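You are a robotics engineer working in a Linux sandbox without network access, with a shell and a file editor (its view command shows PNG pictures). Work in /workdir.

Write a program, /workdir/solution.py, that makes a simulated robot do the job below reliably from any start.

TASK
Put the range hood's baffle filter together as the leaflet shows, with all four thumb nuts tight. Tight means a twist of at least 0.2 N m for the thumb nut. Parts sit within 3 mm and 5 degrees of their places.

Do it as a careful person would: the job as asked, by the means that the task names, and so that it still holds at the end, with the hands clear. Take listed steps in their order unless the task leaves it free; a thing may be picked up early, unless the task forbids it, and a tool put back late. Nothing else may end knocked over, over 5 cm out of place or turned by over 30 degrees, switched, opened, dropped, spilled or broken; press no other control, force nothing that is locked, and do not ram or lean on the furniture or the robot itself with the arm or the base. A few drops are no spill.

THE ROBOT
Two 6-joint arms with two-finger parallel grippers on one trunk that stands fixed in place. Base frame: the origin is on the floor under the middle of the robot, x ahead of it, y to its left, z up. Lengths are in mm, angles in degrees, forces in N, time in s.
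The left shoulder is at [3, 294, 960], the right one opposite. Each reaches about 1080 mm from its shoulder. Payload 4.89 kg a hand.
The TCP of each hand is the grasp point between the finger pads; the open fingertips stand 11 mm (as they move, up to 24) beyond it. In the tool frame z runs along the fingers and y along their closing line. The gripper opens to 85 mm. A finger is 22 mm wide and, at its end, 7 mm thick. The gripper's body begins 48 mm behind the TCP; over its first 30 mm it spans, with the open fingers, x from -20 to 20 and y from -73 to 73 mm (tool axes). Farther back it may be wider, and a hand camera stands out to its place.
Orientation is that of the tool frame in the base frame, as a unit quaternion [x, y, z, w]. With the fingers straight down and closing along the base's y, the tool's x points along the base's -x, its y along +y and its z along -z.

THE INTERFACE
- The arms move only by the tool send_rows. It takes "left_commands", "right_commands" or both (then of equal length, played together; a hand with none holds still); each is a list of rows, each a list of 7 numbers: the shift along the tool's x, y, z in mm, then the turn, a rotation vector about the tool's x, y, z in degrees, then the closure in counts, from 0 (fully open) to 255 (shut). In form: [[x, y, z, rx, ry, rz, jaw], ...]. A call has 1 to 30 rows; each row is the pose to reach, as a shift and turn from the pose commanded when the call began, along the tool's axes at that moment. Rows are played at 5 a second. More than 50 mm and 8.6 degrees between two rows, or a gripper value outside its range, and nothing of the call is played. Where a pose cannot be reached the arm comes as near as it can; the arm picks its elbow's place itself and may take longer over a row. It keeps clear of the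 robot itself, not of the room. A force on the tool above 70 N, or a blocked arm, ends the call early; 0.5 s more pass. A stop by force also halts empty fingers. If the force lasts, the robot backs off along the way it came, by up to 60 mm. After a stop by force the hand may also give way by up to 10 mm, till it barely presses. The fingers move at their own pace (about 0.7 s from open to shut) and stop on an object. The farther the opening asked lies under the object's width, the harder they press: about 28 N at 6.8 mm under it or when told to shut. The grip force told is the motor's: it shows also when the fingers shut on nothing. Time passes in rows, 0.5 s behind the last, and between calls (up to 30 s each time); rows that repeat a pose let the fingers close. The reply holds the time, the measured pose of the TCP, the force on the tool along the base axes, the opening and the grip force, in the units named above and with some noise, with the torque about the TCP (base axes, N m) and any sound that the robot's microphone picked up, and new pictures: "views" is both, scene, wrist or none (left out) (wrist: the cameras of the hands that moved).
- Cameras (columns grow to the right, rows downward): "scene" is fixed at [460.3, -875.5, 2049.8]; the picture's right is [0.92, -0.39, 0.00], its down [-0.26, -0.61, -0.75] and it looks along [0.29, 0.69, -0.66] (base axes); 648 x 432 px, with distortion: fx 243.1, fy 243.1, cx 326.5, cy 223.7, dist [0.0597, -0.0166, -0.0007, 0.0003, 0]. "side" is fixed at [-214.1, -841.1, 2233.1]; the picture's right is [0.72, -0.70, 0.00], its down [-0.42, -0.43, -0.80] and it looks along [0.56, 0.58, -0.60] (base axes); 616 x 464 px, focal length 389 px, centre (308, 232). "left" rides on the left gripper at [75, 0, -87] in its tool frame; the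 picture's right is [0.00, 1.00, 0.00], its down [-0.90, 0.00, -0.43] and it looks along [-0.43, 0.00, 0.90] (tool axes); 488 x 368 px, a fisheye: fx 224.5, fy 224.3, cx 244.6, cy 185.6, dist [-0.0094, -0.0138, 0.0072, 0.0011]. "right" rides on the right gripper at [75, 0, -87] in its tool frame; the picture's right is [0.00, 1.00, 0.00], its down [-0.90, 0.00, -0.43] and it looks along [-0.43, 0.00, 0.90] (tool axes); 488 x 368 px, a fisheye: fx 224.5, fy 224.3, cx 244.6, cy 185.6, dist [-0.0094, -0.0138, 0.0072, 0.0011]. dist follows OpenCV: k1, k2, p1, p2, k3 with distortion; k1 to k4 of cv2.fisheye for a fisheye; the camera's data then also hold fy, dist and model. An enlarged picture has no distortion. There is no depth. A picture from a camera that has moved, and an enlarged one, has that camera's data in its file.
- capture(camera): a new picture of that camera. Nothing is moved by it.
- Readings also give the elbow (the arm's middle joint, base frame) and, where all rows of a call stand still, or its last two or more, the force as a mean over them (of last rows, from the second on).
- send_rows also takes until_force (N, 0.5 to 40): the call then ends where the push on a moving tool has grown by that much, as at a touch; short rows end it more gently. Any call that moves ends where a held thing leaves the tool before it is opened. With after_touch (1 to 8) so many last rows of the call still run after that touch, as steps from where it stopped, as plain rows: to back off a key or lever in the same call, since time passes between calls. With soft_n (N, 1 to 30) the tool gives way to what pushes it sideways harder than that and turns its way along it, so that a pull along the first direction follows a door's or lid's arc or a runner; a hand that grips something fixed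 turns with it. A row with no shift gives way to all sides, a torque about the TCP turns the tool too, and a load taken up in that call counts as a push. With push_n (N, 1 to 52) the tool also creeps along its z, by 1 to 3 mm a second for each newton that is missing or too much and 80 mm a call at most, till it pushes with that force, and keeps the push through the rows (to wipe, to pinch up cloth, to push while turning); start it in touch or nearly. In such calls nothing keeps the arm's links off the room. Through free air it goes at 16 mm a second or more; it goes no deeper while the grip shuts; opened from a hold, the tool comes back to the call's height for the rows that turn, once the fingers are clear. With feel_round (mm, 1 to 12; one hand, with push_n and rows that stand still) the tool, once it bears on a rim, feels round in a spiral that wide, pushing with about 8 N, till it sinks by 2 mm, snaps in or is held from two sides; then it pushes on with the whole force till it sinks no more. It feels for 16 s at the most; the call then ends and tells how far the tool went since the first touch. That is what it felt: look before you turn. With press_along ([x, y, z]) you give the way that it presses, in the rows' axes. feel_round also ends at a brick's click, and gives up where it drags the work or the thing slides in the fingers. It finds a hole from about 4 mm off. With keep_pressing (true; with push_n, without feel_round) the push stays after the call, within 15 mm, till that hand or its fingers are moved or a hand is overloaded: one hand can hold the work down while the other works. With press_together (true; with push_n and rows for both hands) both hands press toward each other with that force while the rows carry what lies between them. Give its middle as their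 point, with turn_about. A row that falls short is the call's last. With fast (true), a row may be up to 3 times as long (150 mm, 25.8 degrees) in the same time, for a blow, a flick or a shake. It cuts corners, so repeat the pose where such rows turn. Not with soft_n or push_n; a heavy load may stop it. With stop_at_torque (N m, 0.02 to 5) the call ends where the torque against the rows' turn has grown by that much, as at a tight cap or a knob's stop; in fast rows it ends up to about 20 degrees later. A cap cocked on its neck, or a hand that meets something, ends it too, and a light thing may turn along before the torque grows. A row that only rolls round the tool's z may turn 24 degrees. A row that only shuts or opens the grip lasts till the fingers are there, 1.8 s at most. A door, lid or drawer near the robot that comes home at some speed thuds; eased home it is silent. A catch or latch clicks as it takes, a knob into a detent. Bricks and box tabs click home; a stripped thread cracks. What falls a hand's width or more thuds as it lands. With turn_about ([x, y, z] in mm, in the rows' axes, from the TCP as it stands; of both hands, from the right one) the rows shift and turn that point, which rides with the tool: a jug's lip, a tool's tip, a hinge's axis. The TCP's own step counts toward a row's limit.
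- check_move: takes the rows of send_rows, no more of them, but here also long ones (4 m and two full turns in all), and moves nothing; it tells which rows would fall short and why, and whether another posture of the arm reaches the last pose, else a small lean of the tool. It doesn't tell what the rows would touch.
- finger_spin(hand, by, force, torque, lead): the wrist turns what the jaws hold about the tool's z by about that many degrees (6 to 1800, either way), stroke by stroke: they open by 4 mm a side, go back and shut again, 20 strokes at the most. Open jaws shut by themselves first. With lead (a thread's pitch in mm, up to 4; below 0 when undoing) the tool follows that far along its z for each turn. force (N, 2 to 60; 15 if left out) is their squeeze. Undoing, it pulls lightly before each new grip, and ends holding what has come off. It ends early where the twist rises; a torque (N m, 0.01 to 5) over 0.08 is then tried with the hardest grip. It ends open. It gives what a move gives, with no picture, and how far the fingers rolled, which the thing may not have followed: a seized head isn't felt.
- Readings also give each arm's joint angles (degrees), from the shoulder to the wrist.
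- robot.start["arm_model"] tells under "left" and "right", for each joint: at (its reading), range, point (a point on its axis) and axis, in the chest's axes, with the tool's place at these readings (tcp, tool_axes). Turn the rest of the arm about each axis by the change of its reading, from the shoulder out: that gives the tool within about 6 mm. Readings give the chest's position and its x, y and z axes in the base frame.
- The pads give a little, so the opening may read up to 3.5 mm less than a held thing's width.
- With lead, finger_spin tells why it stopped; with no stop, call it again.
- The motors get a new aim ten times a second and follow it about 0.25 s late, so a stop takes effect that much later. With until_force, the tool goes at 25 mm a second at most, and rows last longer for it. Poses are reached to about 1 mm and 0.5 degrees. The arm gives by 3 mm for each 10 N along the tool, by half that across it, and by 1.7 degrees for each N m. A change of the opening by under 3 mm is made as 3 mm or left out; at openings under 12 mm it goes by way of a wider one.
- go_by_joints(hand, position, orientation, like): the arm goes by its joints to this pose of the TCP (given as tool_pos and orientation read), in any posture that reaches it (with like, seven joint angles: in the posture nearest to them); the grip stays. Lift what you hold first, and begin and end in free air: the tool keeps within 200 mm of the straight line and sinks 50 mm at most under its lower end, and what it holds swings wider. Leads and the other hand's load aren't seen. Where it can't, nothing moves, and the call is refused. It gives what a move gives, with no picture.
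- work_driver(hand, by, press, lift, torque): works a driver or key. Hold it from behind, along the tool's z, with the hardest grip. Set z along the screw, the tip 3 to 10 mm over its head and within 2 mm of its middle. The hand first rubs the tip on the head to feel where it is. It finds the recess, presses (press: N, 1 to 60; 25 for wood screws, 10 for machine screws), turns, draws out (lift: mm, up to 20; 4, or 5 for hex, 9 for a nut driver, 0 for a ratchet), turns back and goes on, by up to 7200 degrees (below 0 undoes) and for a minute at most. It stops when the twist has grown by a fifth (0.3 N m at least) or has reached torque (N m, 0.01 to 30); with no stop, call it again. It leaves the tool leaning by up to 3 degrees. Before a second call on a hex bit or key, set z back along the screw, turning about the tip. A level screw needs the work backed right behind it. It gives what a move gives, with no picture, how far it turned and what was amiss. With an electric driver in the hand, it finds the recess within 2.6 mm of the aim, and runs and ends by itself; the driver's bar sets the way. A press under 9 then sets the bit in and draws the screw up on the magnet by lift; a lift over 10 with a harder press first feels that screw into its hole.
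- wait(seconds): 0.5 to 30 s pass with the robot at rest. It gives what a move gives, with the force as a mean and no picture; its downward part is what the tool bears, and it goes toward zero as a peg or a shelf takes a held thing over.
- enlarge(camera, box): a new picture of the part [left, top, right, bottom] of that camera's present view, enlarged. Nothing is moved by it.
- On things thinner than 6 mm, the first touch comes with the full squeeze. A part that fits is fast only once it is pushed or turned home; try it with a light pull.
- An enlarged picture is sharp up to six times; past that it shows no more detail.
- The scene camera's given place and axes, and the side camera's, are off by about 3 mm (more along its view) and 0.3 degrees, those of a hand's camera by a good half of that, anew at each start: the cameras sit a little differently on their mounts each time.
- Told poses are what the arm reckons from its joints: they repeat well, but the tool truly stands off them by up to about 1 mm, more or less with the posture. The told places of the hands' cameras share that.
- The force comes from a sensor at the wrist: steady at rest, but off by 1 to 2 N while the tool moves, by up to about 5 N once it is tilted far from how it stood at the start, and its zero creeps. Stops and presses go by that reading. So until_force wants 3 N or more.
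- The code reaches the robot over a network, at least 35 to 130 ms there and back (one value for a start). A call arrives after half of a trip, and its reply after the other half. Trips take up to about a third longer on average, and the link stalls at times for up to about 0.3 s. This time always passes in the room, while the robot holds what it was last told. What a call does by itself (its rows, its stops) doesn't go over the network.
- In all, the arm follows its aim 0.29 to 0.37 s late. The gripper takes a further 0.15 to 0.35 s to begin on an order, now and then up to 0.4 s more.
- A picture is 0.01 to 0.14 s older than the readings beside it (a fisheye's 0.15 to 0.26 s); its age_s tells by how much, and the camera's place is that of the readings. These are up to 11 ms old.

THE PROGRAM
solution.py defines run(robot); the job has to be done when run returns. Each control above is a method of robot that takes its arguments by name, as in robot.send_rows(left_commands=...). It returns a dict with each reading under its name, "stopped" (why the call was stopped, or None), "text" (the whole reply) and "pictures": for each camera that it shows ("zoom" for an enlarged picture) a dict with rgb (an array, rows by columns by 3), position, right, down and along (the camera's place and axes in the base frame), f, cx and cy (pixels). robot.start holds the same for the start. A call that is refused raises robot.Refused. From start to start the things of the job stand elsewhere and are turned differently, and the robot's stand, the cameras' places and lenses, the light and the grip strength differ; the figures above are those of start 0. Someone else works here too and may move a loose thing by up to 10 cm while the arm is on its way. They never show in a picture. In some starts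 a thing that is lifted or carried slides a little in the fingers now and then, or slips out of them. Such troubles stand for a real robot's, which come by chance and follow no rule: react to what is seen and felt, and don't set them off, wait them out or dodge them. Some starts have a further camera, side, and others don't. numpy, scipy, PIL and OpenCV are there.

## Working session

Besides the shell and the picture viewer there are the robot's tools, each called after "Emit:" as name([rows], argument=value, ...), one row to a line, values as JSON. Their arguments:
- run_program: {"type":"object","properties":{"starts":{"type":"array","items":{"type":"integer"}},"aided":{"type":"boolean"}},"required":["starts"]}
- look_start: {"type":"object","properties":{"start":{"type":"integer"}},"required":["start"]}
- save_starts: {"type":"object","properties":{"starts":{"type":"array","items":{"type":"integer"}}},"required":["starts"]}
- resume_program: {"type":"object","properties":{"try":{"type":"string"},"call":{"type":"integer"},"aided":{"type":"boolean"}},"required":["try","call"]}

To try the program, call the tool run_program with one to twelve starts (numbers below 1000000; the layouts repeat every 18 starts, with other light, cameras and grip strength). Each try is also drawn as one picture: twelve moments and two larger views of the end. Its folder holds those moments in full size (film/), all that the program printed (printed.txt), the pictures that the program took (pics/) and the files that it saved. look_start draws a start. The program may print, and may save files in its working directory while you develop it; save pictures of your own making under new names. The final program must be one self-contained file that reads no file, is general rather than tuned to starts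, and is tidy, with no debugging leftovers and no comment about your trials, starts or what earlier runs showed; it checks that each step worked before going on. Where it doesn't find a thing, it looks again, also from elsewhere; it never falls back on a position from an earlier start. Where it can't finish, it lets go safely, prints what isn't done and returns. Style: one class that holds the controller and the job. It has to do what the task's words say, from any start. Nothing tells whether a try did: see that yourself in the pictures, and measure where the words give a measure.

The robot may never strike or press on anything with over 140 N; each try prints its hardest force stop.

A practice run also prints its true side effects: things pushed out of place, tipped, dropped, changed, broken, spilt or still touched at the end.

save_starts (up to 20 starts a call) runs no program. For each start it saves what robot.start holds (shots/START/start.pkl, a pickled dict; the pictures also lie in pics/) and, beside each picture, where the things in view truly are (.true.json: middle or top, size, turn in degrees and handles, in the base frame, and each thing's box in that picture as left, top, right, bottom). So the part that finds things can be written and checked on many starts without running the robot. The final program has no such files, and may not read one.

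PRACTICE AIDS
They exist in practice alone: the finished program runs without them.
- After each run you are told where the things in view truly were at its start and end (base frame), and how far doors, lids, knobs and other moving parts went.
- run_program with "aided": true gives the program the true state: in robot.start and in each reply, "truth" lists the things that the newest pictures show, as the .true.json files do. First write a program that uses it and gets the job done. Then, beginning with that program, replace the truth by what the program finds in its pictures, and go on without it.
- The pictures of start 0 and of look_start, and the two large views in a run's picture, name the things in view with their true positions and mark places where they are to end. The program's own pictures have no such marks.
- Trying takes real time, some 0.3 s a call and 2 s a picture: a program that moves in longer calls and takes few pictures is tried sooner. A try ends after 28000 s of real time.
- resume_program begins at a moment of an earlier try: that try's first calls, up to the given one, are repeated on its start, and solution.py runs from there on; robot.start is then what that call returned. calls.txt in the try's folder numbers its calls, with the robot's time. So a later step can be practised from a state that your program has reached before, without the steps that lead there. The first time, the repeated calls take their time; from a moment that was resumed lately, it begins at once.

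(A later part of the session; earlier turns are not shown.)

```bash
cd /workdir && cat core.py
```

```text
import collections
import functools
import itertools

import cv2
import numpy as np
from scipy.optimize import least_squares
from scipy.spatial.transform import Rotation

# ---------------------------------------------------------------- poses

UP = np.array([0.0, 0.0, 1.0])


def pose(place=(0, 0, 0), turn=None):
    """A 4 x 4 pose from a place and a rotation matrix."""
    result = np.eye(4)
    result[:3, 3] = place
    if turn is not None:
        result[:3, :3] = turn
    return result


def rotation(vector):
    """The matrix of a rotation vector in degrees."""
    return cv2.Rodrigues(np.radians(np.asarray(vector, float)))[0]


def moved(where, step):
    """The pose shifted by step[:3] and turned by step[3:], in its own axes."""
    return where @ pose(step[:3], rotation(step[3:]))


def step_between(start, end):
    """The step with which moved() leads from one pose to the other."""
    change = np.linalg.inv(start) @ end
    return np.r_[change[:3, 3], Rotation.from_matrix(change[:3, :3]).as_rotvec(degrees=True)]


def level(x, y, z, yaw=0.0):
    """The pose of a thing that lies flat."""
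    return pose((x, y, z), rotation([0, 0, yaw]))


def yaw_of(where):
    """The heading of a thing or a tool, told from its y axis."""
    return np.degrees(np.arctan2(-where[0, 1], where[1, 1]))


def wrapped(angle, period=360):
    return (angle + period / 2) % period - period / 2


def apply(where, points):
    return np.asarray(points, float) @ where[:3, :3].T + where[:3, 3]


def raised(where, height):
    return pose((0, 0, height)) @ where


def swung(where, pivot, angle):
    """The pose turned about the upright through a point."""
    foot = np.array([*pivot[:2], 0])
    return level(*foot, angle) @ pose(-foot) @ where


def apart(a, b):
    """The level distance between two poses."""
    return np.linalg.norm(a[:2, 3] - b[:2, 3])


def downward(x, y, z, yaw=0.0, pitch=0.0, bank=0.0):
    """A tool pose with the fingers down. At yaw 0 the camera is on the robot's side; pitch swings the tips away from it."""
    return level(x, y, z, yaw) @ pose(turn=rotation([bank, 0, 0]) @ rotation([0, 180 - pitch, 0]))


def stance_of(tool):
    """The six numbers from which downward() makes this tool pose."""
    return np.r_[tool[:3, 3], yaw_of(tool), np.degrees([np.arctan2(-tool[2, 0], -tool[2, 2]), np.arcsin(tool[2, 1])])]


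# ---------------------------------------------------------------- the robot

ARM_BASE = {"left": np.array([60.0, 420.0, 960.0]), "right": np.array([60.0, -420.0, 960.0])}
ARM_LENGTH, ARM_OFFSET, WRIST_LINK, WRIST_TO_TCP = 817.0, 134.0, 100.0, 242.0
FOREARM_LEFT_LIMIT = 200.0
WIDE_OPEN = 85.0
RIB_SETBACK = 6.5  # the fingers are thin for this far from their tips; behind that each has a rib on its back


def arm_posture(hand, tool):
    """The way from the arm's base to the end of its forearm, and the arm's heading, with the tool there."""
    wrist = tool[:3, 3] - WRIST_TO_TCP * tool[:3, 2] - ARM_BASE[hand]
    aside = np.arcsin(min(1.0, ARM_OFFSET / np.hypot(*wrist[:2])))
    heading = np.arctan2(wrist[1], wrist[0]) + (aside if hand == "left" else -aside)
    across = np.array([-np.sin(heading), np.cos(heading), 0])
    link = np.cross(tool[:3, 2], across)
    return wrist - across * (wrist @ across) - WRIST_LINK * link / np.linalg.norm(link), np.degrees(heading)


def reaches(hand, tool, stretch=0.987):
    """Whether the arm gets the tool there within that share of its length, and with its wrist's roll well in range."""
    forearm_end, heading = arm_posture(hand, tool)
    return np.linalg.norm(forearm_end) <= stretch * ARM_LENGTH and abs(wrapped(yaw_of(tool) - heading)) < 125


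def clears_counter(hand, tool):
    """Whether the forearm keeps away from the kitchen counter, and the things on it, beyond the table's left end."""
    return ARM_BASE[hand][1] + arm_posture(hand, tool)[0][1] < FOREARM_LEFT_LIMIT


def drawn_in(hand, tool):
    """The tool pose, drawn toward the arm's base as far as it takes to be reached."""
    way = (ARM_BASE[hand] - tool[:3, 3]) * (1, 1, 0)
    nearer = (pose(way / np.linalg.norm(way) * distance) @ tool for distance in range(0, 300, 2))
    return next((where for where in nearer if reaches(hand, where)), tool)


def jaw_counts(opening):
    return round(3 * (WIDE_OPEN - opening))


def fingertip(opening):
    """How far the fingertips stand beyond the TCP at this opening."""
    return np.interp(opening, [0, 25, 36, 48, 58, 72, 85], [24.2, 23.8, 22.9, 21.2, 19.2, 15.5, 11.0])


def pressing_on(point, yaw, pitch):
    """The tool pose with which the lowest edge of the shut fingertips lies at this point."""
    return moved(downward(*point, yaw, pitch), (-11, 0, -fingertip(0), 0, 0, 0))


def hand_boxes(opening):
    """Boxes round the fingers, their links and the gripper's body, in the tool frame."""
    half, tip = opening / 2, fingertip(opening)
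    one_side = np.array([[(-11.5, half - 0.5, tip - 39), (11.5, half + 7.5, tip + 0.5)],
                         [(-8, half + 6, tip - 45), (8, half + 14.5, tip - RIB_SETBACK)],
                         [(-20, half / 2 + 4, -90), (20, half + 35, tip - 42)],
                         [(-40, 0, -140), (24, 42, -52)]])
    return np.sort(np.vstack([one_side, one_side * (1, -1, 1)]), axis=1)


def box_points(boxes, counts=(3, 3, 3)):
    """A grid of points through each of the boxes, so many along each axis."""
    shares = np.array(list(itertools.product(*(np.linspace(0, 1, count) for count in counts))))
    return np.vstack([low + shares * (high - low) for low, high in np.asarray(boxes, float)])


@functools.lru_cache(maxsize=None)
def hand_points(opening):
    """Points all over the hand, its camera included, in the tool frame."""
    return box_points([*hand_boxes(opening), [(24, -22, -110), (95, 22, -70)]])


# ---------------------------------------------------------------- the parts
# Each part's origin is the middle of its underside. Troughs, covers and bars are long in x; the frame is long in y.


def line(a, b, weight=1.0, spacing=2.5, facing=UP):
    """Samples of a straight edge. Columns: point, tangent, the way it has to face to be seen, weight."""
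    a, b = np.array(a, float), np.array(b, float)
    length = np.linalg.norm(b - a)
    count = max(2, int(length / spacing))
    shares = ((np.arange(count) + 0.5) / count)[:, None]
    return np.hstack([a + shares * (b - a), np.tile(np.r_[(b - a) / length, facing, weight], (count, 1))])


def ring(x, y, z, radius, count, foot=False):
    """Samples of a level circle; the foot of a cylinder shows on its near side only."""
    angle = (np.arange(count) + 0.5) * 2 * np.pi / count
    out = np.stack([np.cos(angle), np.sin(angle), 0 * angle], 1)
    facing = out if foot else np.tile(UP, (count, 1))
    return np.hstack([(x, y, z) + radius * out, np.cross(UP, out), facing, np.ones((count, 1))])


def plain_end(x, half_width, z):
    """Samples just inside a part's end, where its face is plain: contrast there speaks against a fit."""
    return np.vstack([line((x - inset, 0, z), (x - inset, half_width, z), -2.5) for inset in np.arange(2, 9, 1.2)])


def mirrored(size, edges, boxes):
    """A whole shape from the edges and the solid boxes of its quarter at positive x and y."""
    edges, boxes = np.vstack(edges), np.array(boxes, float)
    signs = [np.array([sx, sy, 1.0]) for sx in (1, -1) for sy in (1, -1)]
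    return {"size": np.array(size, float),
            "edges": np.vstack([edges * np.r_[sign, sign, sign, 1] for sign in signs]),
            "boxes": np.unique(np.sort(np.vstack([boxes * sign for sign in signs]), axis=1), axis=0)}


FLOOR, CROSSPIECE, DIVIDER, RIM, STUD_TIP = 5.0, 12.0, 25.0, 27.0, 46.0
TOP = {"trough": 1.8, "cover": 15.0, "bar": 9.0, "nut": 15.0, "channel on edge": 36.0, "bar on edge": 16.0}  # the plain upper face

SHAPES = {
    "frame": mirrored(
        (160, 268, RIM),
        [line((80.1, 0, RIM), (80.1, 134, RIM), 0.5), line((80, 0, -1), (80, 134, -1), 0.3), line((76.1, 0, RIM), (76.1, 114, RIM), 0.5),
         line((44.1, 0, FLOOR - 0.3), (44.1, 124, FLOOR - 0.3)), line((52.1, 114, RIM), (52.1, 134, RIM)),
         line((52, 113.8, RIM), (76, 113.8, RIM)), line((52, 134.2, RIM), (80, 134.2, RIM)), ring(68.2, 123, STUD_TIP, 2, 10),
         *(line((0, y, CROSSPIECE - 0.3), (44, y, CROSSPIECE - 0.3)) for y in (124.5, 134.2)),
         *(line((55, y + side, DIVIDER), (76, y + side, DIVIDER)) for y in (23, 69) for side in (-2.6, 2.6))],
        [[(76.1, -134, 0), (80, 134, RIM)], [(44.1, -134, 0), (76.1, 134, FLOOR - 0.3)], [(52.1, 114, 0), (76.1, 134, RIM)],
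         [(-44, 124.5, 0), (44, 134, CROSSPIECE - 0.3)], [(65, 120, 0), (71, 126, STUD_TIP)],
         *([(46, y - 2.5, 0), (76, y + 2.5, DIVIDER)] for y in (23, 69))]),
    "trough": mirrored(
        (150, 36, 15),
        [line((0, 18, 15), (75, 18, 15)), line((0, 16.2, 15), (75, 16.2, 15)), line((0, 18, 0), (75, 18, 0), 0.5),
         line((75.2, 0, 1.8), (75.2, 16, 1.8), 2, 1.5), plain_end(75, 12, 1.8)],
        [[(-75, 16.2, 0), (75, 18, 15)], [(-75, -18, 0), (75, 18, 1.8)]]),
    "cover": mirrored(
        (150, 36, 15),
        [line((0, 18, 15), (75, 18, 15)), line((0, 18, 0), (75, 18, 0), 0.5), line((75, 0, 15), (75, 17, 15), 1, 1.5),
         ring(51, 0, 15, 3.2, 12)[:6], plain_end(75, 12, 15)],
        [[(-75, -18, 0), (75, 18, 15)]]),
    "bar": mirrored(
        (268, 16, 9),
        [*(line((0, 8, z), (134, 8, z)) for z in (0, 9)), *(line((134, 0, z), (134, 8, z), 2, 1.5) for z in (0, 9)),
         ring(123, 0, 9, 3.7, 16)[:8]],
        [[(-134, -8, 0), (134, 8, 9)]]),
    "nut": mirrored(
        (27, 27, 15),
        [ring(0, 0, 15, 13.4, 48)[:12], ring(0, 0, 4.8, 13.4, 48, foot=True)[:12], ring(0, 0, 15, 3.3, 16)[:4]],
        [[(-9.5, -9.5, 5), (9.5, 9.5, 15)]]),
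    "channel on edge": {"size": np.array([150.0, 15.0, 36.0])},
    "bar on edge": {"size": np.array([268.0, 9.0, 16.0])},
}

# The shapes that a part can take when it falls. Upside down, a trough has a cover's shape, and a cover a trough's.
POSTURES = {"trough": ("trough", "cover", "channel on edge"), "cover": ("cover", "trough", "channel on edge"),
            "bar": ("bar", "bar on edge")}

# The leaflet's steps in their order: each part's kind and its seat in the frame. A nut's yaw is where the hand begins to turn it.
STEPS = ([("trough", level(0, y, FLOOR)) for y in (-92, -46, 0, 46, 92)]
         + [("cover", level(0, y, RIM - 15)) for y in (69, 23, -23, -69)]
         + [("bar", level(x, 0, RIM, 90)) for x in (-68, 68)]
         + [("nut", level(x, y, RIM + 9, 85)) for x, y in ((68, 123), (-68, -123), (-68, 123), (68, -123))])


def footprint(kind, where, margin=0.0):
    """The corners of a part's outline on the table."""
    half = SHAPES[kind]["size"] / 2 + margin
    return apply(where, half * [(1, 1, 0), (1, -1, 0), (-1, -1, 0), (-1, 1, 0)])[:, :2].astype(np.float32)


def overlap(a, b):
    """How much of the smaller of two outlines lies within the other."""
    return cv2.intersectConvexConvex(a, b)[0] / min(cv2.contourArea(a), cv2.contourArea(b))


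# ---------------------------------------------------------------- pictures


def make_view(picture, tool, opening, mount):
    """What is needed of a hand camera's picture; mount corrects the camera's told pose."""
    axes = Rotation.from_matrix(np.stack([picture["right"], picture["down"], picture["along"]], 1)).as_matrix()
    told = pose(picture["position"], axes)
    return {"rgb": cv2.GaussianBlur(np.asarray(picture["rgb"], np.float32), (0, 0), 0.7),
            "told": told, "camera": told @ mount, "tool": tool, "opening": opening,
            "focal": np.array([picture["f"], picture.get("fy", picture["f"])]),
            "centre": np.array([picture["cx"], picture["cy"]]) - 0.6,
            "dist": np.array(picture["dist"]) if picture.get("model") == "fisheye" else None}


def project(view, points):
    """The pixels of base-frame points."""
    local = (points - view["camera"][:3, 3]) @ view["camera"][:3, :3]
    if view["dist"] is None:
        flat = local[..., :2] / np.maximum(local[..., 2:], 1e-3)
    else:
        radius = np.hypot(local[..., 0], local[..., 1]) + 1e-9
        angle = np.arctan2(radius, local[..., 2])
        bent = angle * np.polyval(np.r_[view["dist"][::-1], 1], angle ** 2)
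        flat = local[..., :2] * (bent / radius)[..., None]
    return flat * view["focal"] + view["centre"]


def in_picture(view, pixels, margin):
    height, width = view["rgb"].shape[:2]
    inside = np.all((pixels > margin) & (pixels < np.array([width, height]) - 1 - margin), axis=-1)
    if view["dist"] is not None:
        inside &= np.linalg.norm(pixels - view["centre"], axis=-1) < width / 2 - 5 - margin
    return inside


def in_sight(view, points, solids=(), margin=1):
    """Which points the picture shows, past the hand and the solids (pairs of kind and pose)."""
    seen = in_picture(view, project(view, points), margin)
    for boxes, where in [(hand_boxes(view["opening"]), view["tool"])] + [(SHAPES[kind]["boxes"], at) for kind, at in solids]:
        back = np.linalg.inv(where)
        eye = apply(back, view["camera"][:3, 3])
        rays = apply(back, points) - eye
        scale = 1 / np.where(np.abs(rays) < 1e-9, 1e-9, rays)
        for low, high in boxes:
            a, b = (low + 0.25 - eye) * scale, (high - 0.25 - eye) * scale
            enter, leave = np.minimum(a, b).max(-1), np.maximum(a, b).min(-1)
            seen &= ~((enter < leave) & (enter < 1) & (leave > 0))
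    return seen


def sample(view, pixels):
    """The colours at a two-dimensional array of pixels."""
    pixels = pixels.astype(np.float32)
    return cv2.remap(view["rgb"], pixels[..., 0], pixels[..., 1], cv2.INTER_LINEAR, borderMode=cv2.BORDER_REPLICATE)


# ---------------------------------------------------------------- laying a shape on a picture's edges

PROFILE_STEP = 0.5


def edge_profiles(view, kind, where, solids, reach, plain=False):
    """For each visible edge sample, the picture's contrast along the edge's normal, reach mm to either side."""
    edges = SHAPES[kind]["edges"]
    points = apply(where, edges[:, :3])
    to_eye = view["camera"][:3, 3] - points
    seen = (np.sum(edges[:, 6:9] @ where[:3, :3].T * to_eye, 1) > 0) & ((edges[:, 9] > 0) | plain)
    seen &= in_sight(view, points, [(kind, where), *solids], margin=4)
    if seen.sum() < 8:
        return None
    edges, points = edges[seen], points[seen]
    pixels = project(view, points)
    along = project(view, points + 0.5 * edges[:, 3:6] @ where[:3, :3].T) - pixels
    along /= np.linalg.norm(along, axis=1, keepdims=True) + 1e-9
    normal = along[:, ::-1] * (1, -1)
    slope = np.stack([np.sum((project(view, apply(moved(where, step), edges[:, :3])) - pixels) * normal, 1) / 0.05
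                      for step in 0.05 * np.eye(6)], 1)
    per_mm = view["focal"][0] / np.linalg.norm(to_eye[seen], axis=1)
    count = int(np.ceil((reach * per_mm.max() + 3) / PROFILE_STEP))
    offsets = np.arange(-count - 1, count + 2) * PROFILE_STEP
    grid = pixels[:, None] + offsets[None, :, None] * normal[:, None]
    colours = np.mean([sample(view, grid + shift * (per_mm[:, None] * along)[:, None])
                       for shift in (-0.6, -0.3, 0, 0.3, 0.6)], axis=0)
    change = (colours[:, 2:] - colours[:, :-2]) / (2 * PROFILE_STEP)
    contrast = np.hypot(change.mean(2), change[..., 0] - change[..., 2]) / (colours.mean((1, 2))[:, None] + 30)
    contrast *= in_picture(view, grid[:, 1:-1], 1)
    return {"points": edges[:, :3], "weight": edges[:, 9], "pixels": pixels, "normal": normal, "slope": slope,
            "per_mm": per_mm, "offsets": offsets[1:-1], "contrast": contrast}


def strength(contrast):
    return contrast / (contrast + 0.05)


def best_step(profile, steps, blur):
    """Of the trial steps, the one that lays the most edge samples on contrast."""
    score = strength(profile["contrast"]).astype(np.float32)
    score = cv2.GaussianBlur(score, (0, 1), max(blur * np.median(profile["per_mm"]), 0.4) / PROFILE_STEP)
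    index = np.rint((steps @ profile["slope"].T - profile["offsets"][0]) / PROFILE_STEP).astype(int)
    index = np.clip(index, 0, score.shape[1] - 1)
    return steps[np.argmax(score[np.arange(len(score)), index] @ profile["weight"])]


def nearest_edges(profile, expected, gate):
    """For each sample, the offset and the strength of the best contrast peak near the expected offset."""
    contrast, offsets = profile["contrast"], profile["offsets"]
    before, here, after = contrast[:, :-2], contrast[:, 1:-1], contrast[:, 2:]
    peak = (here >= before) & (here > after)
    at = offsets[1:-1] + PROFILE_STEP * 0.5 * (before - after) / np.minimum(before - 2 * here + after, -1e-9)
    score = np.where(peak, strength(here) * np.exp(-0.5 * ((at - expected[:, None]) / gate[:, None]) ** 2), 0)
    rows, best = np.arange(len(score)), score.argmax(1)
    return np.where(score[rows, best] > 1e-4, at[rows, best], expected), score[rows, best]


def search_edges(view, kind, where, search, solids):
    """The pose, within the search's shifts and turns, at which a part's shape best meets the picture's edges."""
    search = np.array(search, float)
    while (reach := search[:3].max()) > 0.7:
        sweep = np.radians(search[3:].max()) * SHAPES[kind]["size"].max() / 2
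        profile = edge_profiles(view, kind, where, solids, 1.5 * reach + sweep, plain=True)
        if profile is None:
            break
        steps = np.stack(np.meshgrid(*(np.linspace(-far, far, 13 if far else 1) for far in search)), -1).reshape(-1, 6)
        where = moved(where, best_step(profile, steps, reach / 8))
        search = search / 3.5
    return where


def settle(view, kind, where, guess, give, solids):
    """Draw a part's shape onto the nearest edges, as far from the guess as give lets it.

    The result's quality tells how well all edges are matched, and ends how well the worse of the ends in
    view is; both are 0 where too little is in view.
    """
    prior = 1 / np.array(give, float) ** 2
    for gates in ((1.0, 0.7, 0.5), (0.5, 0.35, 0.3, 0.3)):
        profile = edge_profiles(view, kind, where, solids, 2.5)
        if profile is None:
            return {"pose": guess, "quality": 0.0, "ends": 0.0}
        so_far, step, slope = step_between(guess, where), np.zeros(6), profile["slope"]
        for gate in gates:
            found, score = nearest_edges(profile, slope @ step, np.hypot(gate * profile["per_mm"], 0.6))
            weight = profile["weight"] * score / (0.25 * np.hypot(profile["per_mm"], 2.5)) ** 2
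            step = np.linalg.solve(slope.T @ (slope * weight[:, None]) + np.diag(prior), slope.T @ (weight * found) - prior * so_far)
        where = moved(where, step)
    ends = [score[side * profile["points"][:, 0] > SHAPES[kind]["size"][0] / 2 - 3] for side in (1, -1)]
    return {"pose": where, "quality": np.average(score, weights=profile["weight"]),
            "score": score,  #DEV
            "ends": min((end.mean() for end in ends if len(end) >= 5), default=0.0), "weight": weight,
            "points": profile["points"], "pixels": profile["pixels"] + found[:, None] * profile["normal"], "normal": profile["normal"]}


def merit(found):
    return found["quality"] + 0.3 * found["ends"]


def fit(view, kind, guess, search, give, solids=()):
    """Lay a part's shape on the picture's edges: at the guess, or where a search finds a better match.

    search tells how far to look, and give how freely the fit may yield: both for the shifts along and the
    turns about the part's own axes.
    """
    starts = (guess, search_edges(view, kind, guess, search, solids))
    return max((settle(view, kind, start, guess, give, solids) for start in starts), key=merit)


def fit_lying(view, kind, guess, reach, solids=(), sink=0.3):
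    """Fit a part that lies flat, within reach mm of the guess and about sink mm of its height."""
    swing = 0 if kind == "nut" else min(reach / 2, 4)
    return fit(view, kind, guess, (reach, reach, 0, 0, 0, swing), (20, 20, sink, 0.1, 0.1, 10), solids)


def lying_at(view, kind, guess):
    """The pose of a part that the picture shows lying about there; None if it doesn't."""
    found = fit_lying(view, kind, guess, 4, sink=0.15)
    log('  under', round(found['quality'], 2), round(found['ends'], 2), step_between(guess, found['pose']).round(2), fits=[found])  #DEV
    near = apart(found["pose"], guess) < 5 and abs(step_between(guess, found["pose"])[1]) < 3.5
    return found["pose"] if near and found["quality"] > 0.3 and found["ends"] > 0.25 else None


def fit_lengthwise(view, kind, guess):
    """Fit a lying part that may be well off the guess along its length."""
    fits = []
    for shift in (0,) if kind == "nut" else (0, 12, -12, 24, -24):
        fits.append(fit_lying(view, kind, guess @ pose((shift, 0, 0)), 7, sink=2))
        if fits[-1]["ends"] > 0.45:
            break
    return max(fits, key=lambda found: found["quality"] + found["ends"])


# ---------------------------------------------------------------- finding things from above

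CELL = 2.0


def top_view(view, height):
    """The picture laid flat at this height: where each cell lies, if it is seen, and how unlike the wood and how dark it is."""
    eye = view["camera"][:3, 3]
    span = min(1.5 * (eye[2] - height), 420)
    offsets = np.arange(-span, span, CELL)
    points = np.stack(np.meshgrid(eye[0] + offsets, eye[1] + offsets, height), -1)[:, :, 0]
    seen = in_sight(view, points)
    colour = sample(view, project(view, points)) + 4
    warmth = (colour[..., 0] - colour[..., 2]) / (colour[..., 0] + colour[..., 2])
    light = colour.mean(2)
    wood = seen & (warmth >= np.percentile(warmth[seen], 70))
    wood &= light >= np.percentile(light[wood], 20)
    return {"points": points, "seen": seen,
            "foreign": np.clip((0.85 - warmth / np.median(warmth[wood])) / 0.35, 0, 1),
            "gaudy": warmth > 1.3 * np.median(warmth[wood]),
            "dark": np.clip((0.68 - light / np.median(light[wood])) / 0.2, 0, 1)}


# Outlines seen from above: the least score, the boxes (x from, x to, y from, y to) that show the thing, and those that show wood.
OUTLINES = {
    "channel": (0.68, [(-72, 72, -15, 15)], [(-70, 70, 23, 29), (-70, 70, -29, -23), (81, 89, -14, 14), (-89, -81, -14, 14)]),
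    "bar": (0.72, [(-131, 131, -5, 5)], [(-130, 130, 13, 19), (-130, 130, -19, -13), (139, 149, -6, 6), (-149, -139, -6, 6)]),
    "frame": (0.5, [(52, 76, -130, 130), (-76, -52, -130, 130), (-40, 40, 127, 132), (-40, 40, -132, -127)],
              [(88, 96, -130, 130), (-96, -88, -130, 130), (-76, 76, 142, 150), (-76, 76, -150, -142)]),
}


def box_means(image, box):
    """For every cell, the image's mean over a box placed relative to that cell."""
    x0, x1, y0, y1 = np.rint(np.array(box) / CELL).astype(int)
    means = cv2.blur(image, (x1 - x0 + 1, y1 - y0 + 1), anchor=(0, 0))
    return cv2.warpAffine(means, np.float32([[1, 0, -x0], [0, 1, -y0]]), image.shape[::-1], borderValue=0.5)


def peaks(score, least):
    """The cells where the score is at least so high, and higher than all round."""
    return zip(*np.nonzero((score >= least) & (score >= cv2.dilate(score, np.ones((13, 13), np.uint8)))))


def find_outlines(flat):
    """Places where the outlines stand out from the wood, as (score, name, x, y, yaw)."""
    image = np.where(flat["seen"], flat["foreign"], 0.5).astype(np.float32)
    pad = image.shape[0] // 5
    image = cv2.copyMakeBorder(image, pad, pad, pad, pad, cv2.BORDER_CONSTANT, value=0.5)
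    size = image.shape[::-1]
    best = {name: np.full(image.shape, -1, np.float32) for name in OUTLINES}
    best_yaw = {name: np.zeros(image.shape) for name in OUTLINES}
    for yaw in np.arange(-90, 90, 2.5):
        turn = cv2.getRotationMatrix2D((size[0] / 2, size[1] / 2), yaw, 1)
        turned = cv2.warpAffine(image, turn, size, borderValue=0.5)
        for name in OUTLINES:
            thing, wood = (sum(box_means(turned, box) for box in boxes) / len(boxes) for boxes in OUTLINES[name][1:])
            score = cv2.warpAffine(thing - wood, turn, size, flags=cv2.INTER_LINEAR | cv2.WARP_INVERSE_MAP)
            best_yaw[name][score > best[name]] = yaw
            best[name] = np.maximum(best[name], score)
    left, top = flat["points"][0, 0, :2] - pad * CELL
    return [(best[name][row, column], name, left + column * CELL, top + row * CELL, best_yaw[name][row, column])
            for name in OUTLINES for row, column in peaks(best[name], OUTLINES[name][0])]


def find_discs(flat):
    """Places of dark grey discs of a nut's size, as (score, name, x, y, yaw)."""
    disc = np.where(flat["seen"], flat["foreign"] * (0.3 + 0.7 * flat["dark"]), 0.4).astype(np.float32)
    around = np.where(flat["seen"], flat["foreign"], 0.3).astype(np.float32)
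    radius = np.hypot(*np.mgrid[-12:13, -12:13]) * CELL
    inner, outer = (radius > 7) & (radius <= 12.5), (radius >= 18) & (radius <= 23)
    score = cv2.filter2D(disc, -1, inner / inner.sum()) - 2 * cv2.filter2D(around, -1, outer / outer.sum())
    return [(score[cell], "nut", *flat["points"][cell][:2], 0.0) for cell in peaks(score, 0.35)]


def shows_holes(view, where):
    """Whether a channel lying there has a cover's holes on top; None where their places are out of sight."""
    contrasts = []
    for x in (-51, 51):
        points = apply(where, np.vstack([ring(x, 0, 15, radius, 12)[:, :3] for radius in (1.2, 7)]))
        if in_sight(view, points).all():
            light = sample(view, project(view, points)[None])[0].mean(1)
            contrasts.append(1 - light[:12].mean() / np.median(light[12:]))
    return np.mean(contrasts) > 0.09 if contrasts else None


def shows_wood(flat, kind, where):
    """Whether the top view shows bare table where a part was."""
    half = SHAPES[kind]["size"] * (0.35, 0.2, 0)
    points = apply(where, box_points([(-half, half)], (7, 7, 1)))
    column, row = np.rint((points[:, :2] - flat["points"][0, 0, :2]) / CELL).astype(int).T
    inside = (np.minimum(column, row) >= 0) & (np.maximum(column, row) < len(flat["seen"]))
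    cells = row[inside], column[inside]
    return np.sum(flat["seen"][cells] & (flat["foreign"][cells] < 0.2)) > 0.4 * len(points)
```

```bash
cd /workdir && sed -n 1,430p job.py
```

```text
# ---------------------------------------------------------------- the job

USUAL_TABLE = 740.0
CARRY = 64.0  # a carried part's underside, over the table
HOVER = 125.0  # the TCP over the table, for a close look
SQUEEZE = 8.0  # how far under a part's width the jaws are told to go
TIP_CLEARANCE = {"trough": 6.0, "cover": 6.0, "bar": 1.8, "nut": 3.5,  # the fingertips over the held part's underside
                 "channel on edge": 22.0, "bar on edge": 9.0}
ENTRY = {"trough": 40.0, "cover": 40.0, "bar": 55.0, "nut": 54.0}  # a part's underside over the table while it is lined up
TOUCH_SPOTS = {"trough": (-34, 24), "cover": (-34, 24), "bar": (-80, 80), "nut": (-4,)}  # along a seated part
NUDGES = ((0, 0), (0, 0), (0.9, 0), (-0.9, 0), (0, 1), (0, -1))  # the shifts with which a part is tried, one after another
THREAD_START = 6.0  # a nut meets the thread that far over its seat
SEATED_TWIST, TIGHT_TWISTS = 0.12, (0.30, 0.27, 0.24)  # N m; the lesser twists are for a grip that slips before the first
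PARKED = {"left": downward(450, 350, 1050), "right": downward(520, -480, 1030)}
LOOKOUTS = [downward(780, -480, 1000, 0, 5), downward(900, -480, 960, 0, 15), downward(780, -180, 1000, 0, 5),
            downward(730, 100, 980, 10, 8), downward(850, 120, 910, 20, 22)]
MORE_LOOKOUTS = [downward(640, y, 980) for y in (120, -100, -350, -600)] + [downward(850, -300, 960, 0, 12)]
# The rounds of looking for a fallen part: how far round its likely place, and the hand's headings for three pictures.
SEARCHES = [(110, (95, 0, -95)), (110, (-80, 20, 100)), (170, (90, -10, -100)), (110, (-95, 10, 90)), (170, (100, 0, -85))] * 2
MAP_CORNER, MAP_CELLS = np.array([300.0, -950.0]), (800, 520)
CLUTTER_HEIGHT = 150.0
SURE = 0.75  # the outline score from which a find counts as one of the filter's parts
FRAME_DRAG_RADIUS = 115.0  # how far from its middle the frame rubs on the table; this sets where a pull turns it
DETOUR = 60.0  # the cost of first bringing a part nearer


class Unfinished(Exception):
    """The job cannot go on."""


def map_cells(points):
    """The columns and rows of the table's map at these points."""
    return np.clip(np.rint((points[..., :2] - MAP_CORNER) / CELL), 0, np.array(MAP_CELLS[::-1]) - 1).astype(np.int32)


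def width_of(kind):
    return SHAPES[kind]["size"][1]


def grip_on(kind, offset=0.0, pitch=0.0):
    """A tool pose that holds a part across its width, in the part's frame: offset mm from its middle, toward the camera."""
    lean = np.sin(np.radians(pitch))
    tips = downward(11 * lean - offset, 0, TIP_CLEARANCE[kind] + 9 * abs(lean), 0, pitch)
    return moved(tips, (0, 0, -fingertip(width_of(kind)), 0, 0, 0))


def seating_grips(kind):
    """The (offset, pitch) with which a part can be put on its seat; the plainest comes first."""
    if kind == "nut":
        return [(0, 0)]
    if kind == "bar":
        return [(46, 0)]
    return list(itertools.product((0, 22), (0, 6, 12)))


def plain_grip(kind):
    return grip_on(kind, *seating_grips(kind)[0])


def laying(kind, shape, grip):
    """The tool poses that lay down a part held in this shape, in its frame as it then lies.

    A part on edge is leant over until it falls flat. One that is upside down is stood on its far end, just
    past upright, and let down on its other face; meanwhile it pivots between the fingers.
    """
    length, width, height = SHAPES[shape]["size"]
    if shape == kind:
        return [grip]
    if height > width:
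        return [pose((0, height / 2, 0), rotation([42, 0, 0])) @ pose((0, width / 2, 0)) @ grip]
    pads = apply(grip, (4, 0, fingertip(width) - 5))
    return [pose((-length / 2, 0, 0), rotation([0, turn, 0])) @ pose(pads - (length / 2, 0, height), rotation([0, -pivot, 0]))
            @ pose(-pads) @ grip for turn, pivot in np.linspace((103, 0), (174, 108), 13)]


def seats_with(frame, seat, grip, stretch=0.987):
    """Whether the right hand reaches a seat of the frame with this grip."""
    return reaches("right", raised(frame @ seat, CARRY - seat[2, 3]) @ grip, stretch)


class FilterAssembly:
    """Finds the baffle filter's parts with the hand cameras and puts them together, step by step.

    The right hand does the work. The left only slides a part nearer that the right cannot reach.
    """

    def __init__(self, robot):
        self.robot = robot
        self.reply = robot.start
        self.aim = {hand: self.tool(hand) for hand in ARM_BASE}
        self.opening = {hand: WIDE_OPEN for hand in ARM_BASE}
        self.mount = {hand: np.eye(4) for hand in ARM_BASE}
        self.table = USUAL_TABLE
        self.frame = None
        self.loose = []
        self.seated = []
        self.carried = None
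        self.failed_grips = []
        self.bare = np.zeros(MAP_CELLS, np.uint8)
        self.work_area = None

    # ------------------------------------------------------------ moving

    def tool(self, hand="right"):
        return pose(self.reply[f"{hand}_tool_pos"], Rotation.from_quat(self.reply[f"{hand}_orientation"]).as_matrix())

    def width(self, hand="right"):
        return self.reply[f"{hand}_gripper_width"]

    def move(self, *targets, hand="right", opening=None, pace=40.0, hold=0, **options):
        """Take the tool along straight lines through the targets, pace mm a row. Tells whether it got there unhindered."""
        if opening is not None:
            self.opening[hand] = float(np.clip(opening, 0, WIDE_OPEN))
        stances = [stance_of(self.aim[hand])]
        for target in targets:
            change = stance_of(target) - stances[-1]
            count = int(np.ceil(max(np.linalg.norm(change[:3]) / pace, np.linalg.norm(change[3:]) / 6)))
            stances += list(stances[-1] + change * np.linspace(0, 1, count + 1)[1:, None])
        path = [downward(*stance) for stance in stances[1:] + stances[-1:] * max(hold, len(stances) == 1)]
        pieces = np.array_split(path, int(np.ceil(len(path) / 30)))
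        for piece in pieces:
            rows = [[*map(float, step_between(self.aim[hand], where)), jaw_counts(self.opening[hand])] for where in piece]
            shown = {} if piece is pieces[-1] else {"views": "none"}
            self.reply = self.robot.send_rows(**{f"{hand}_commands": rows, **options, **shown})
            miss = step_between(piece[-1], self.tool(hand))
            log('  move', hand, stance_of(piece[-1]).round(1), 'miss', miss.round(2), 'F', self.reply[hand + '_contact_force'], 'T', self.reply[hand + '_torque'], 'w', self.width(hand), self.reply[hand + '_gripper_force'], self.reply['stopped'], self.reply['clock'], sounds(self.reply))  #DEV
            if self.reply["stopped"] or np.linalg.norm(miss[:3]) > 8 or np.linalg.norm(miss[3:]) > 3:
                self.aim[hand] = self.tool(hand)
                return False
            loaded = np.linalg.norm(self.reply[f"{hand}_contact_force"]) > 3.5
            self.aim[hand] = moved(piece[-1], (1 if "push_n" in options else 0 if loaded else 0.3) * miss)
        return True

    def set_jaws(self, opening, **options):
        self.move(opening=opening, hold=3, **options)

    def roll(self, angle, pace, opening, **options):
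        """Set the jaws, then roll the right tool about its own axis, pace degrees a row; clockwise from above is positive."""
        angles = np.linspace(0, angle, int(np.ceil(abs(angle) / pace)) + 1)
        self.reply = self.robot.send_rows(right_commands=[[0, 0, 0, 0, 0, float(turn), jaw_counts(opening)] for turn in angles], **options)
        self.aim["right"], self.opening["right"] = self.tool(), opening
        log('  roll', round(angle), options, stance_of(self.aim['right']).round(1), self.reply['right_contact_force'], self.reply['right_torque'], self.width(), self.reply['stopped'], self.reply['clock'], sounds(self.reply))  #DEV

    def rise(self, height, hand="right", **options):
        """Go straight up until the TCP is that high over the table, drawing in where the arm's reach asks for it."""
        above = raised(self.aim[hand], max(0.0, self.table + height - self.aim[hand][2, 3]))
        return self.move(drawn_in(hand, above), hand=hand, **options)

    def travel(self, target, hand="right", **options):
        """Park the other hand, and go to the target. Tells whether the tool got there."""
        other = "left" if hand == "right" else "right"
        if apart(self.aim[other], PARKED[other]) > 20:
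            self.move(*self.way(other, PARKED[other]), hand=other)
        return self.move(*self.way(hand, target), hand=hand, **options)

    def way(self, hand, target):
        """A way at the greater of both heights; a long one keeps to the near side of the frame's middle, clear of the leaflet."""
        start, end = stance_of(self.aim[hand]), stance_of(target)
        start[2] = end[2] = max(start[2], end[2])
        limit = self.frame[0, 3] if self.frame is not None and apart(self.aim[hand], target) > 150 else np.inf
        near = [np.r_[min(stance[0], limit), stance[1:]] for stance in (start, end)]
        across = np.linspace(*near, 2 + int(np.abs(end - start)[3:].max() / 24))
        return [drawn_in(hand, downward(*stance)) for stance in (start, *across, end)] + [target]

    def lower(self, *targets, hand="right", pace=5.0, force=6.0):
        """Go through the targets, but no farther than a touch. Tells how far over the last the tool ended."""
        self.move(*targets, hand=hand, pace=pace, until_force=force)
        return self.tool(hand)[2, 3] - targets[-1][2, 3]

    def feel(self, point):
        """Touch down with shut fingers. Tells how far over the point they met something; they go 10 mm under it at the most."""
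        tool = pressing_on(point, yaw_of(self.frame), 12)
        above = drawn_in("right", raised(tool, self.table + CARRY - point[2]))
        self.travel(above, opening=0, hold=3 if self.width() > 5 else 0)
        excess = self.lower(raised(tool, 8)) + 8
        if excess < 10:
            excess = self.lower(raised(tool, -10), pace=1.0, force=5) - 10
        log('feel', round(excess, 2))  #DEV
        self.move(above)
        return excess

    # ------------------------------------------------------------ looking

    def view(self, hand="right"):
        """The picture of the last reply, or a new one."""
        if hand not in (self.reply.get("pictures") or {}) or self.reply["stopped"]:
            self.move(hand=hand, hold=2, views="wrist")
        view = make_view(self.reply["pictures"][hand], self.tool(hand), self.width(hand), self.mount[hand])
        keep_view(self, view, self.reply["pictures"][hand])  #DEV
        return view

    def look_from(self, where, hand="right", opening=WIDE_OPEN, **options):
        self.travel(drawn_in(hand, where), hand, opening=opening, hold=2, views="wrist", **options)
        return self.view(hand)

    def fitted(self, frame):
        """The seated parts, as pairs of kind and pose, with the frame there."""
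        return [(kind, frame @ seat) for kind, seat in self.seated]

    def solids(self, without=None):
        """The frame and all parts, as pairs of kind and pose."""
        loose = [(part["kind"], part["pose"]) for part in self.loose if part is not without]
        return [("frame", self.frame), *self.fitted(self.frame), *loose]

    def on_table(self, where):
        """The pose laid flat on the table, with the one of a part's two like ends ahead that points away from the robot."""
        return level(*where[:2, 3], self.table, wrapped(yaw_of(where), 180))

    def follow_frame(self, view, held=(), reach=5.0):
        """Refine the frame's pose. Tells whether the frame is still about where it was.

        Past a held part the frame's heading shows less well, so it is kept unless the frame has clearly moved.
        """
        solids = [*self.fitted(self.frame), *held]
        found = fit_lying(view, "frame", self.frame, reach, solids)
        if held and np.all(np.abs(step_between(self.frame, found["pose"])[[0, 1, 5]]) < (2, 2, 0.8)):
            log('  frame free', round(found['quality'], 2), step_between(self.frame, found['pose']).round(2))  #DEV
            found = fit(view, "frame", self.frame, (1.5, 1.5, 0, 0, 0, 0), (2, 2, 0.3, 0.03, 0.03, 0.02), solids)
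        log('  frame', round(found['quality'], 2), step_between(self.frame, found['pose']).round(2), fits=[found])  #DEV
        if found["quality"] > 0.4:
            self.frame = self.on_table(found["pose"])
        return found["quality"] > 0.4

    def take_stock(self, view):
        """Bring the frame's place, the list of loose parts and the map of the table up to date with a picture."""
        flat = top_view(view, self.table + 12)
        outlines = sorted(find_outlines(flat) + find_discs(flat), reverse=True)
        for score, _, x, y, yaw in [outline for outline in outlines if outline[1] == "frame"][:1]:
            guess = level(x, y, self.table, yaw)
            if self.frame is None or apart(guess, self.frame) > 12 or abs(wrapped(yaw - yaw_of(self.frame), 180)) > 5:
                found = fit_lying(view, "frame", guess, 8, self.fitted(guess), sink=2)
                log('  frame outline', round(score, 2), round(found['quality'], 2), show(found['pose']), fits=[found])  #DEV
                if found["quality"] > 0.4 and score > 0.6:
                    self.frame = self.on_table(found["pose"])
        taken = [] if self.frame is None else [footprint("frame", self.frame)]
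        self.loose = [part for part in self.loose if not shows_wood(flat, part["kind"], part["pose"])]
        for outline in outlines:
            part = None if outline[1] == "frame" else self.identify(view, outline, taken)
            if part:
                taken.append(footprint(part["kind"], part["pose"]))
                rivals = [old for old in self.loose if overlap(footprint(old["kind"], old["pose"]), taken[-1]) > 0.3]
                if all(part["score"] > old["score"] - 0.12 for old in rivals):
                    self.forget(*rivals)
                    self.loose.append(part)
        self.forget(*(part for part in self.loose if self.on_frame(part["kind"], part["pose"])))
        self.map_table(view)

    def on_frame(self, kind, where):
        return self.frame is not None and overlap(footprint(kind, where), footprint("frame", self.frame)) > 0.3

    def known(self, *kinds):
        return [part for part in self.loose if part["kind"] in kinds and part["score"] > SURE]

    def remember(self, kind, where):
        self.loose.append({"kind": kind, "pose": self.on_table(where), "score": SURE + 0.05, "view": None})
        return self.loose[-1]

    def forget(self, *parts):
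        self.loose = [part for part in self.loose if not any(part is gone for gone in parts)]

    def identify(self, view, outline, taken):
        """The part that an outline belongs to, if any."""
        score, kind, x, y, yaw = outline
        shape, guess = "cover" if kind == "channel" else kind, level(x, y, self.table, yaw)
        if any(overlap(footprint(shape, guess), other) > 0.3 for other in taken):
            return None
        found = fit_lengthwise(view, shape, guess)
        if kind == "channel":
            holes = shows_holes(view, found["pose"])
            if holes is None:
                return None
            kind = "cover" if holes else "trough"
            found = found if holes else fit_lengthwise(view, kind, self.on_table(found["pose"]))
        log('  seen', kind, round(score, 2), round(found['quality'], 2), round(found['ends'], 2), show(found['pose']), fits=[found])  #DEV
        if found["quality"] < 0.3:
            return None
        return {"kind": kind, "pose": self.on_table(found["pose"]), "score": score, "view": view}

    def map_table(self, view):
        """Mark the table as bare where the picture shows wood or one of the filter's own parts."""
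        flat = top_view(view, self.table)
        column, row = map_cells(flat["points"][flat["seen"] & (flat["foreign"] < 0.3) & ~flat["gaudy"]]).T
        self.bare[row, column] = 1
        for part in self.loose:
            cv2.fillConvexPoly(self.bare, map_cells(footprint(part["kind"], part["pose"], 8)), 1)
        if self.frame is not None:
            cv2.fillConvexPoly(self.bare, map_cells(footprint("frame", self.frame, 12)), 1)

    def survey(self, lookouts, until=lambda: False):
        """Look over the table from these places, or until what is sought has been found."""
        for where in lookouts:
            if until():
                return
            self.take_stock(self.look_from(where))

    def over_frame(self, turn=0.0, height=140.0):
        return downward(self.frame[0, 3] - 20, self.frame[1, 3], self.table + height, yaw_of(self.frame) + turn)

    def find_frame(self):
        """Measure the frame from above; if it is not where it was, first look for it all over the table."""
        for lookout in [None, *LOOKOUTS, *MORE_LOOKOUTS]:
            known = self.frame
            if lookout is not None:
                self.take_stock(self.look_from(lookout))
            if lookout is None or self.frame is not known:
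                view = self.look_from(self.over_frame())
                self.take_stock(view)
                if self.follow_frame(view, reach=10):
                    return
        raise Unfinished("the frame was not found again")

    # ------------------------------------------------------------ getting ready

    def prepare(self):
        """Find everything, feel the table's height and learn how the right hand's camera sits."""
        self.survey(LOOKOUTS)
        self.survey(MORE_LOOKOUTS, until=lambda: self.frame is not None)
        if self.frame is None:
            raise Unfinished("the frame was not found")
        outlines = [footprint(part["kind"], part["pose"]) for part in self.known(*SHAPES)]
        self.work_area = cv2.convexHull(np.vstack([footprint("frame", self.frame), *outlines]))
        if not any(self.feel_table() and self.calibrate() for _ in range(4)):
            raise Unfinished("the frame could not be measured")

    def feel_table(self):
        """Touch the table through the empty frame."""
        self.take_stock(self.look_from(self.over_frame()))
        excess = self.feel(apply(self.frame, (-10, -40, 0)))
        if abs(excess) > 7:
            return False
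        self.table += excess
        for where in [self.frame] + [part["pose"] for part in self.loose]:
            where[2, 3] = self.table
        return True

    def calibrate(self):
        """Find the camera mount with which views of the frame, from different sides, agree."""
        views = [self.look_from(self.over_frame(turn, height)) for turn, height in ((-70, 140), (70, 110), (0, 140), (0, 70))]
        state = np.zeros(9)

        def unpack(values):
            return moved(self.frame, (*values[:2], 0, 0, 0, values[2])), moved(np.eye(4), values[3:])

        def misses(values):
            frame, mount = unpack(values)
            across = [np.sum((project({**view, "camera": view["told"] @ mount}, apply(frame, found["points"])) - found["pixels"])
                             * found["normal"], 1) * np.sqrt(found["weight"]) for view, found in zip(views, fits)]
            return np.concatenate([*across, values[3:] / (2, 2, 2, 0.2, 0.2, 0.2)])

        for reach, sink in ((7, 4), (2, 1), (0.5, 0.3)):
            frame, mount = unpack(state)
            fits = [fit_lying({**view, "camera": view["told"] @ mount}, "frame", frame, reach, sink=sink) for view in views]
            if min(found["quality"] for found in fits) < 0.3:
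                return False
            state = least_squares(misses, state, loss="soft_l1", x_scale="jac", max_nfev=20).x
            log('calib', state.round(2), [round(found['quality'], 2) for found in fits], [step_between(frame, found['pose']).round(2)[[0, 1, 2, 5]] for found in fits])  #DEV
        if max(apart(found["pose"], frame) for found in fits) > 0.8:
            return False
        self.frame, self.mount["right"] = unpack(state)
        return True

    # ------------------------------------------------------------ choosing grips and places

    def height_maps(self, without=None):
        """How high things stand on the table, grown sideways by a tight and by a wide margin."""
        clutter = cv2.morphologyEx(1 - self.bare, cv2.MORPH_OPEN, np.ones((5, 5), np.uint8))
        heights = clutter.astype(np.float32) * CLUTTER_HEIGHT
        tops = [apply(where, [(low[0], low[1], high[2]), (high[0], low[1], high[2]), high, (low[0], high[1], high[2])])
                for kind, where in self.solids(without) for low, high in SHAPES[kind]["boxes"]]
        for top in sorted(tops, key=lambda corners: corners[:, 2].max()):
            cv2.fillConvexPoly(heights, map_cells(top), float(top[:, 2].max() - self.table))
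        return [cv2.dilate(heights, cv2.getStructuringElement(cv2.MORPH_ELLIPSE, (size, size))) for size in (3, 13)]

    def crowding(self, maps, points):
        """A cost for how far these points reach into things on the table, or come close to them."""
        column, row = map_cells(points).T
        tight, wide = (np.clip(heights[row, column] - np.maximum(points[:, 2] - self.table, 0), 0, None) for heights in maps)
        return 10 * np.sum(np.minimum(tight / 5, 1)) + 0.3 * np.sum(np.minimum(wide / 5, 1))

    def hindrance(self, maps, tool, opening):
        """A cost for things in the hand's way with the tool there, and for each time that this grip has failed."""
        failures = sum(np.linalg.norm(step_between(tool, failed)) < 8 for failed in self.failed_grips)
        return 25 * failures + self.crowding(maps, apply(tool, hand_points(opening)))

    def ways_to_pick(self, part, seat):
        """Grips that take a part straight to its seat, or that take a nut to a nearer place."""
        kind = part["kind"]
        turns = range(0, 360, 15) if kind == "nut" else (0, 180)
        grips = [(0, pitch) for pitch in range(0, 37, 3)] if kind == "nut" else seating_grips(kind)
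        for turn, (offset, pitch) in itertools.product(turns, grips):
            grip = grip_on(kind, offset, pitch)
            tool = part["pose"] @ level(0, 0, 0, turn) @ grip
            direct = (offset, pitch) in seating_grips(kind) and seats_with(self.frame, seat, grip)
            if reaches("right", tool) and (direct or kind == "nut"):
                swing = abs(yaw_of(tool) - yaw_of(self.frame @ seat))
                yield {"action": "seat" if direct else "lift nearer", "hand": "right", "tool": tool, "grip": grip,
                       "opening": width_of(kind) + 8, "cost": DETOUR * (not direct) + pitch + 0.2 * offset + 0.05 * swing}

    def ways_to_slide(self, part):
        """Places for the shut fingertips on a long part, to slide it over the table."""
        kind, half = part["kind"], SHAPES[part["kind"]]["size"][0] / 2 - 9
        for hand, along, yaw, pitch in itertools.product(ARM_BASE, np.linspace(-half, half, 7), range(-45, 76, 15), (10, 20, 30, 36, 42)):
            tool = pressing_on(apply(part["pose"], (along, 0, TOP[kind])), yaw, pitch)
            if reaches(hand, tool, 0.99) and clears_counter(hand, tool):
                yield {"action": "slide nearer", "hand": hand, "tool": tool, "grip": np.linalg.inv(part["pose"]) @ tool, "opening": 0,
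                       "cost": DETOUR * (1 if hand == "right" else 3) + pitch + 0.2 * abs(along) + 0.05 * abs(yaw - 20)}

    def plan_for(self, part, seat):
        """The best way to deal with a part, if there is any."""
        maps = self.height_maps(without=part)
        plans = [*self.ways_to_pick(part, seat), *(() if part["kind"] == "nut" else self.ways_to_slide(part))]
        for plan in plans:
            plan["cost"] += self.hindrance(maps, plan["tool"], plan["opening"])
            plan.update(part=part, kind=part["kind"], shape=part["kind"])
        return min(plans, key=lambda plan: plan["cost"], default=None)

    def plan_next(self, kind, seat):
        """The best plan for any loose part of a kind; looks over the table again if there is none."""
        def plans():
            return [plan for plan in (self.plan_for(part, seat) for part in self.known(kind)) if plan]

        choice = plans()
        if not choice:
            self.survey(sorted(LOOKOUTS + MORE_LOOKOUTS, key=lambda where: apart(where, self.aim["right"])), until=plans)
            choice = plans()
        if not choice:
            raise Unfinished(f"no {kind} was found within reach")
        return min(choice, key=lambda plan: plan["cost"] + 0.03 * apart(plan["tool"], self.frame))

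    def free_spot(self, plan, here):
```

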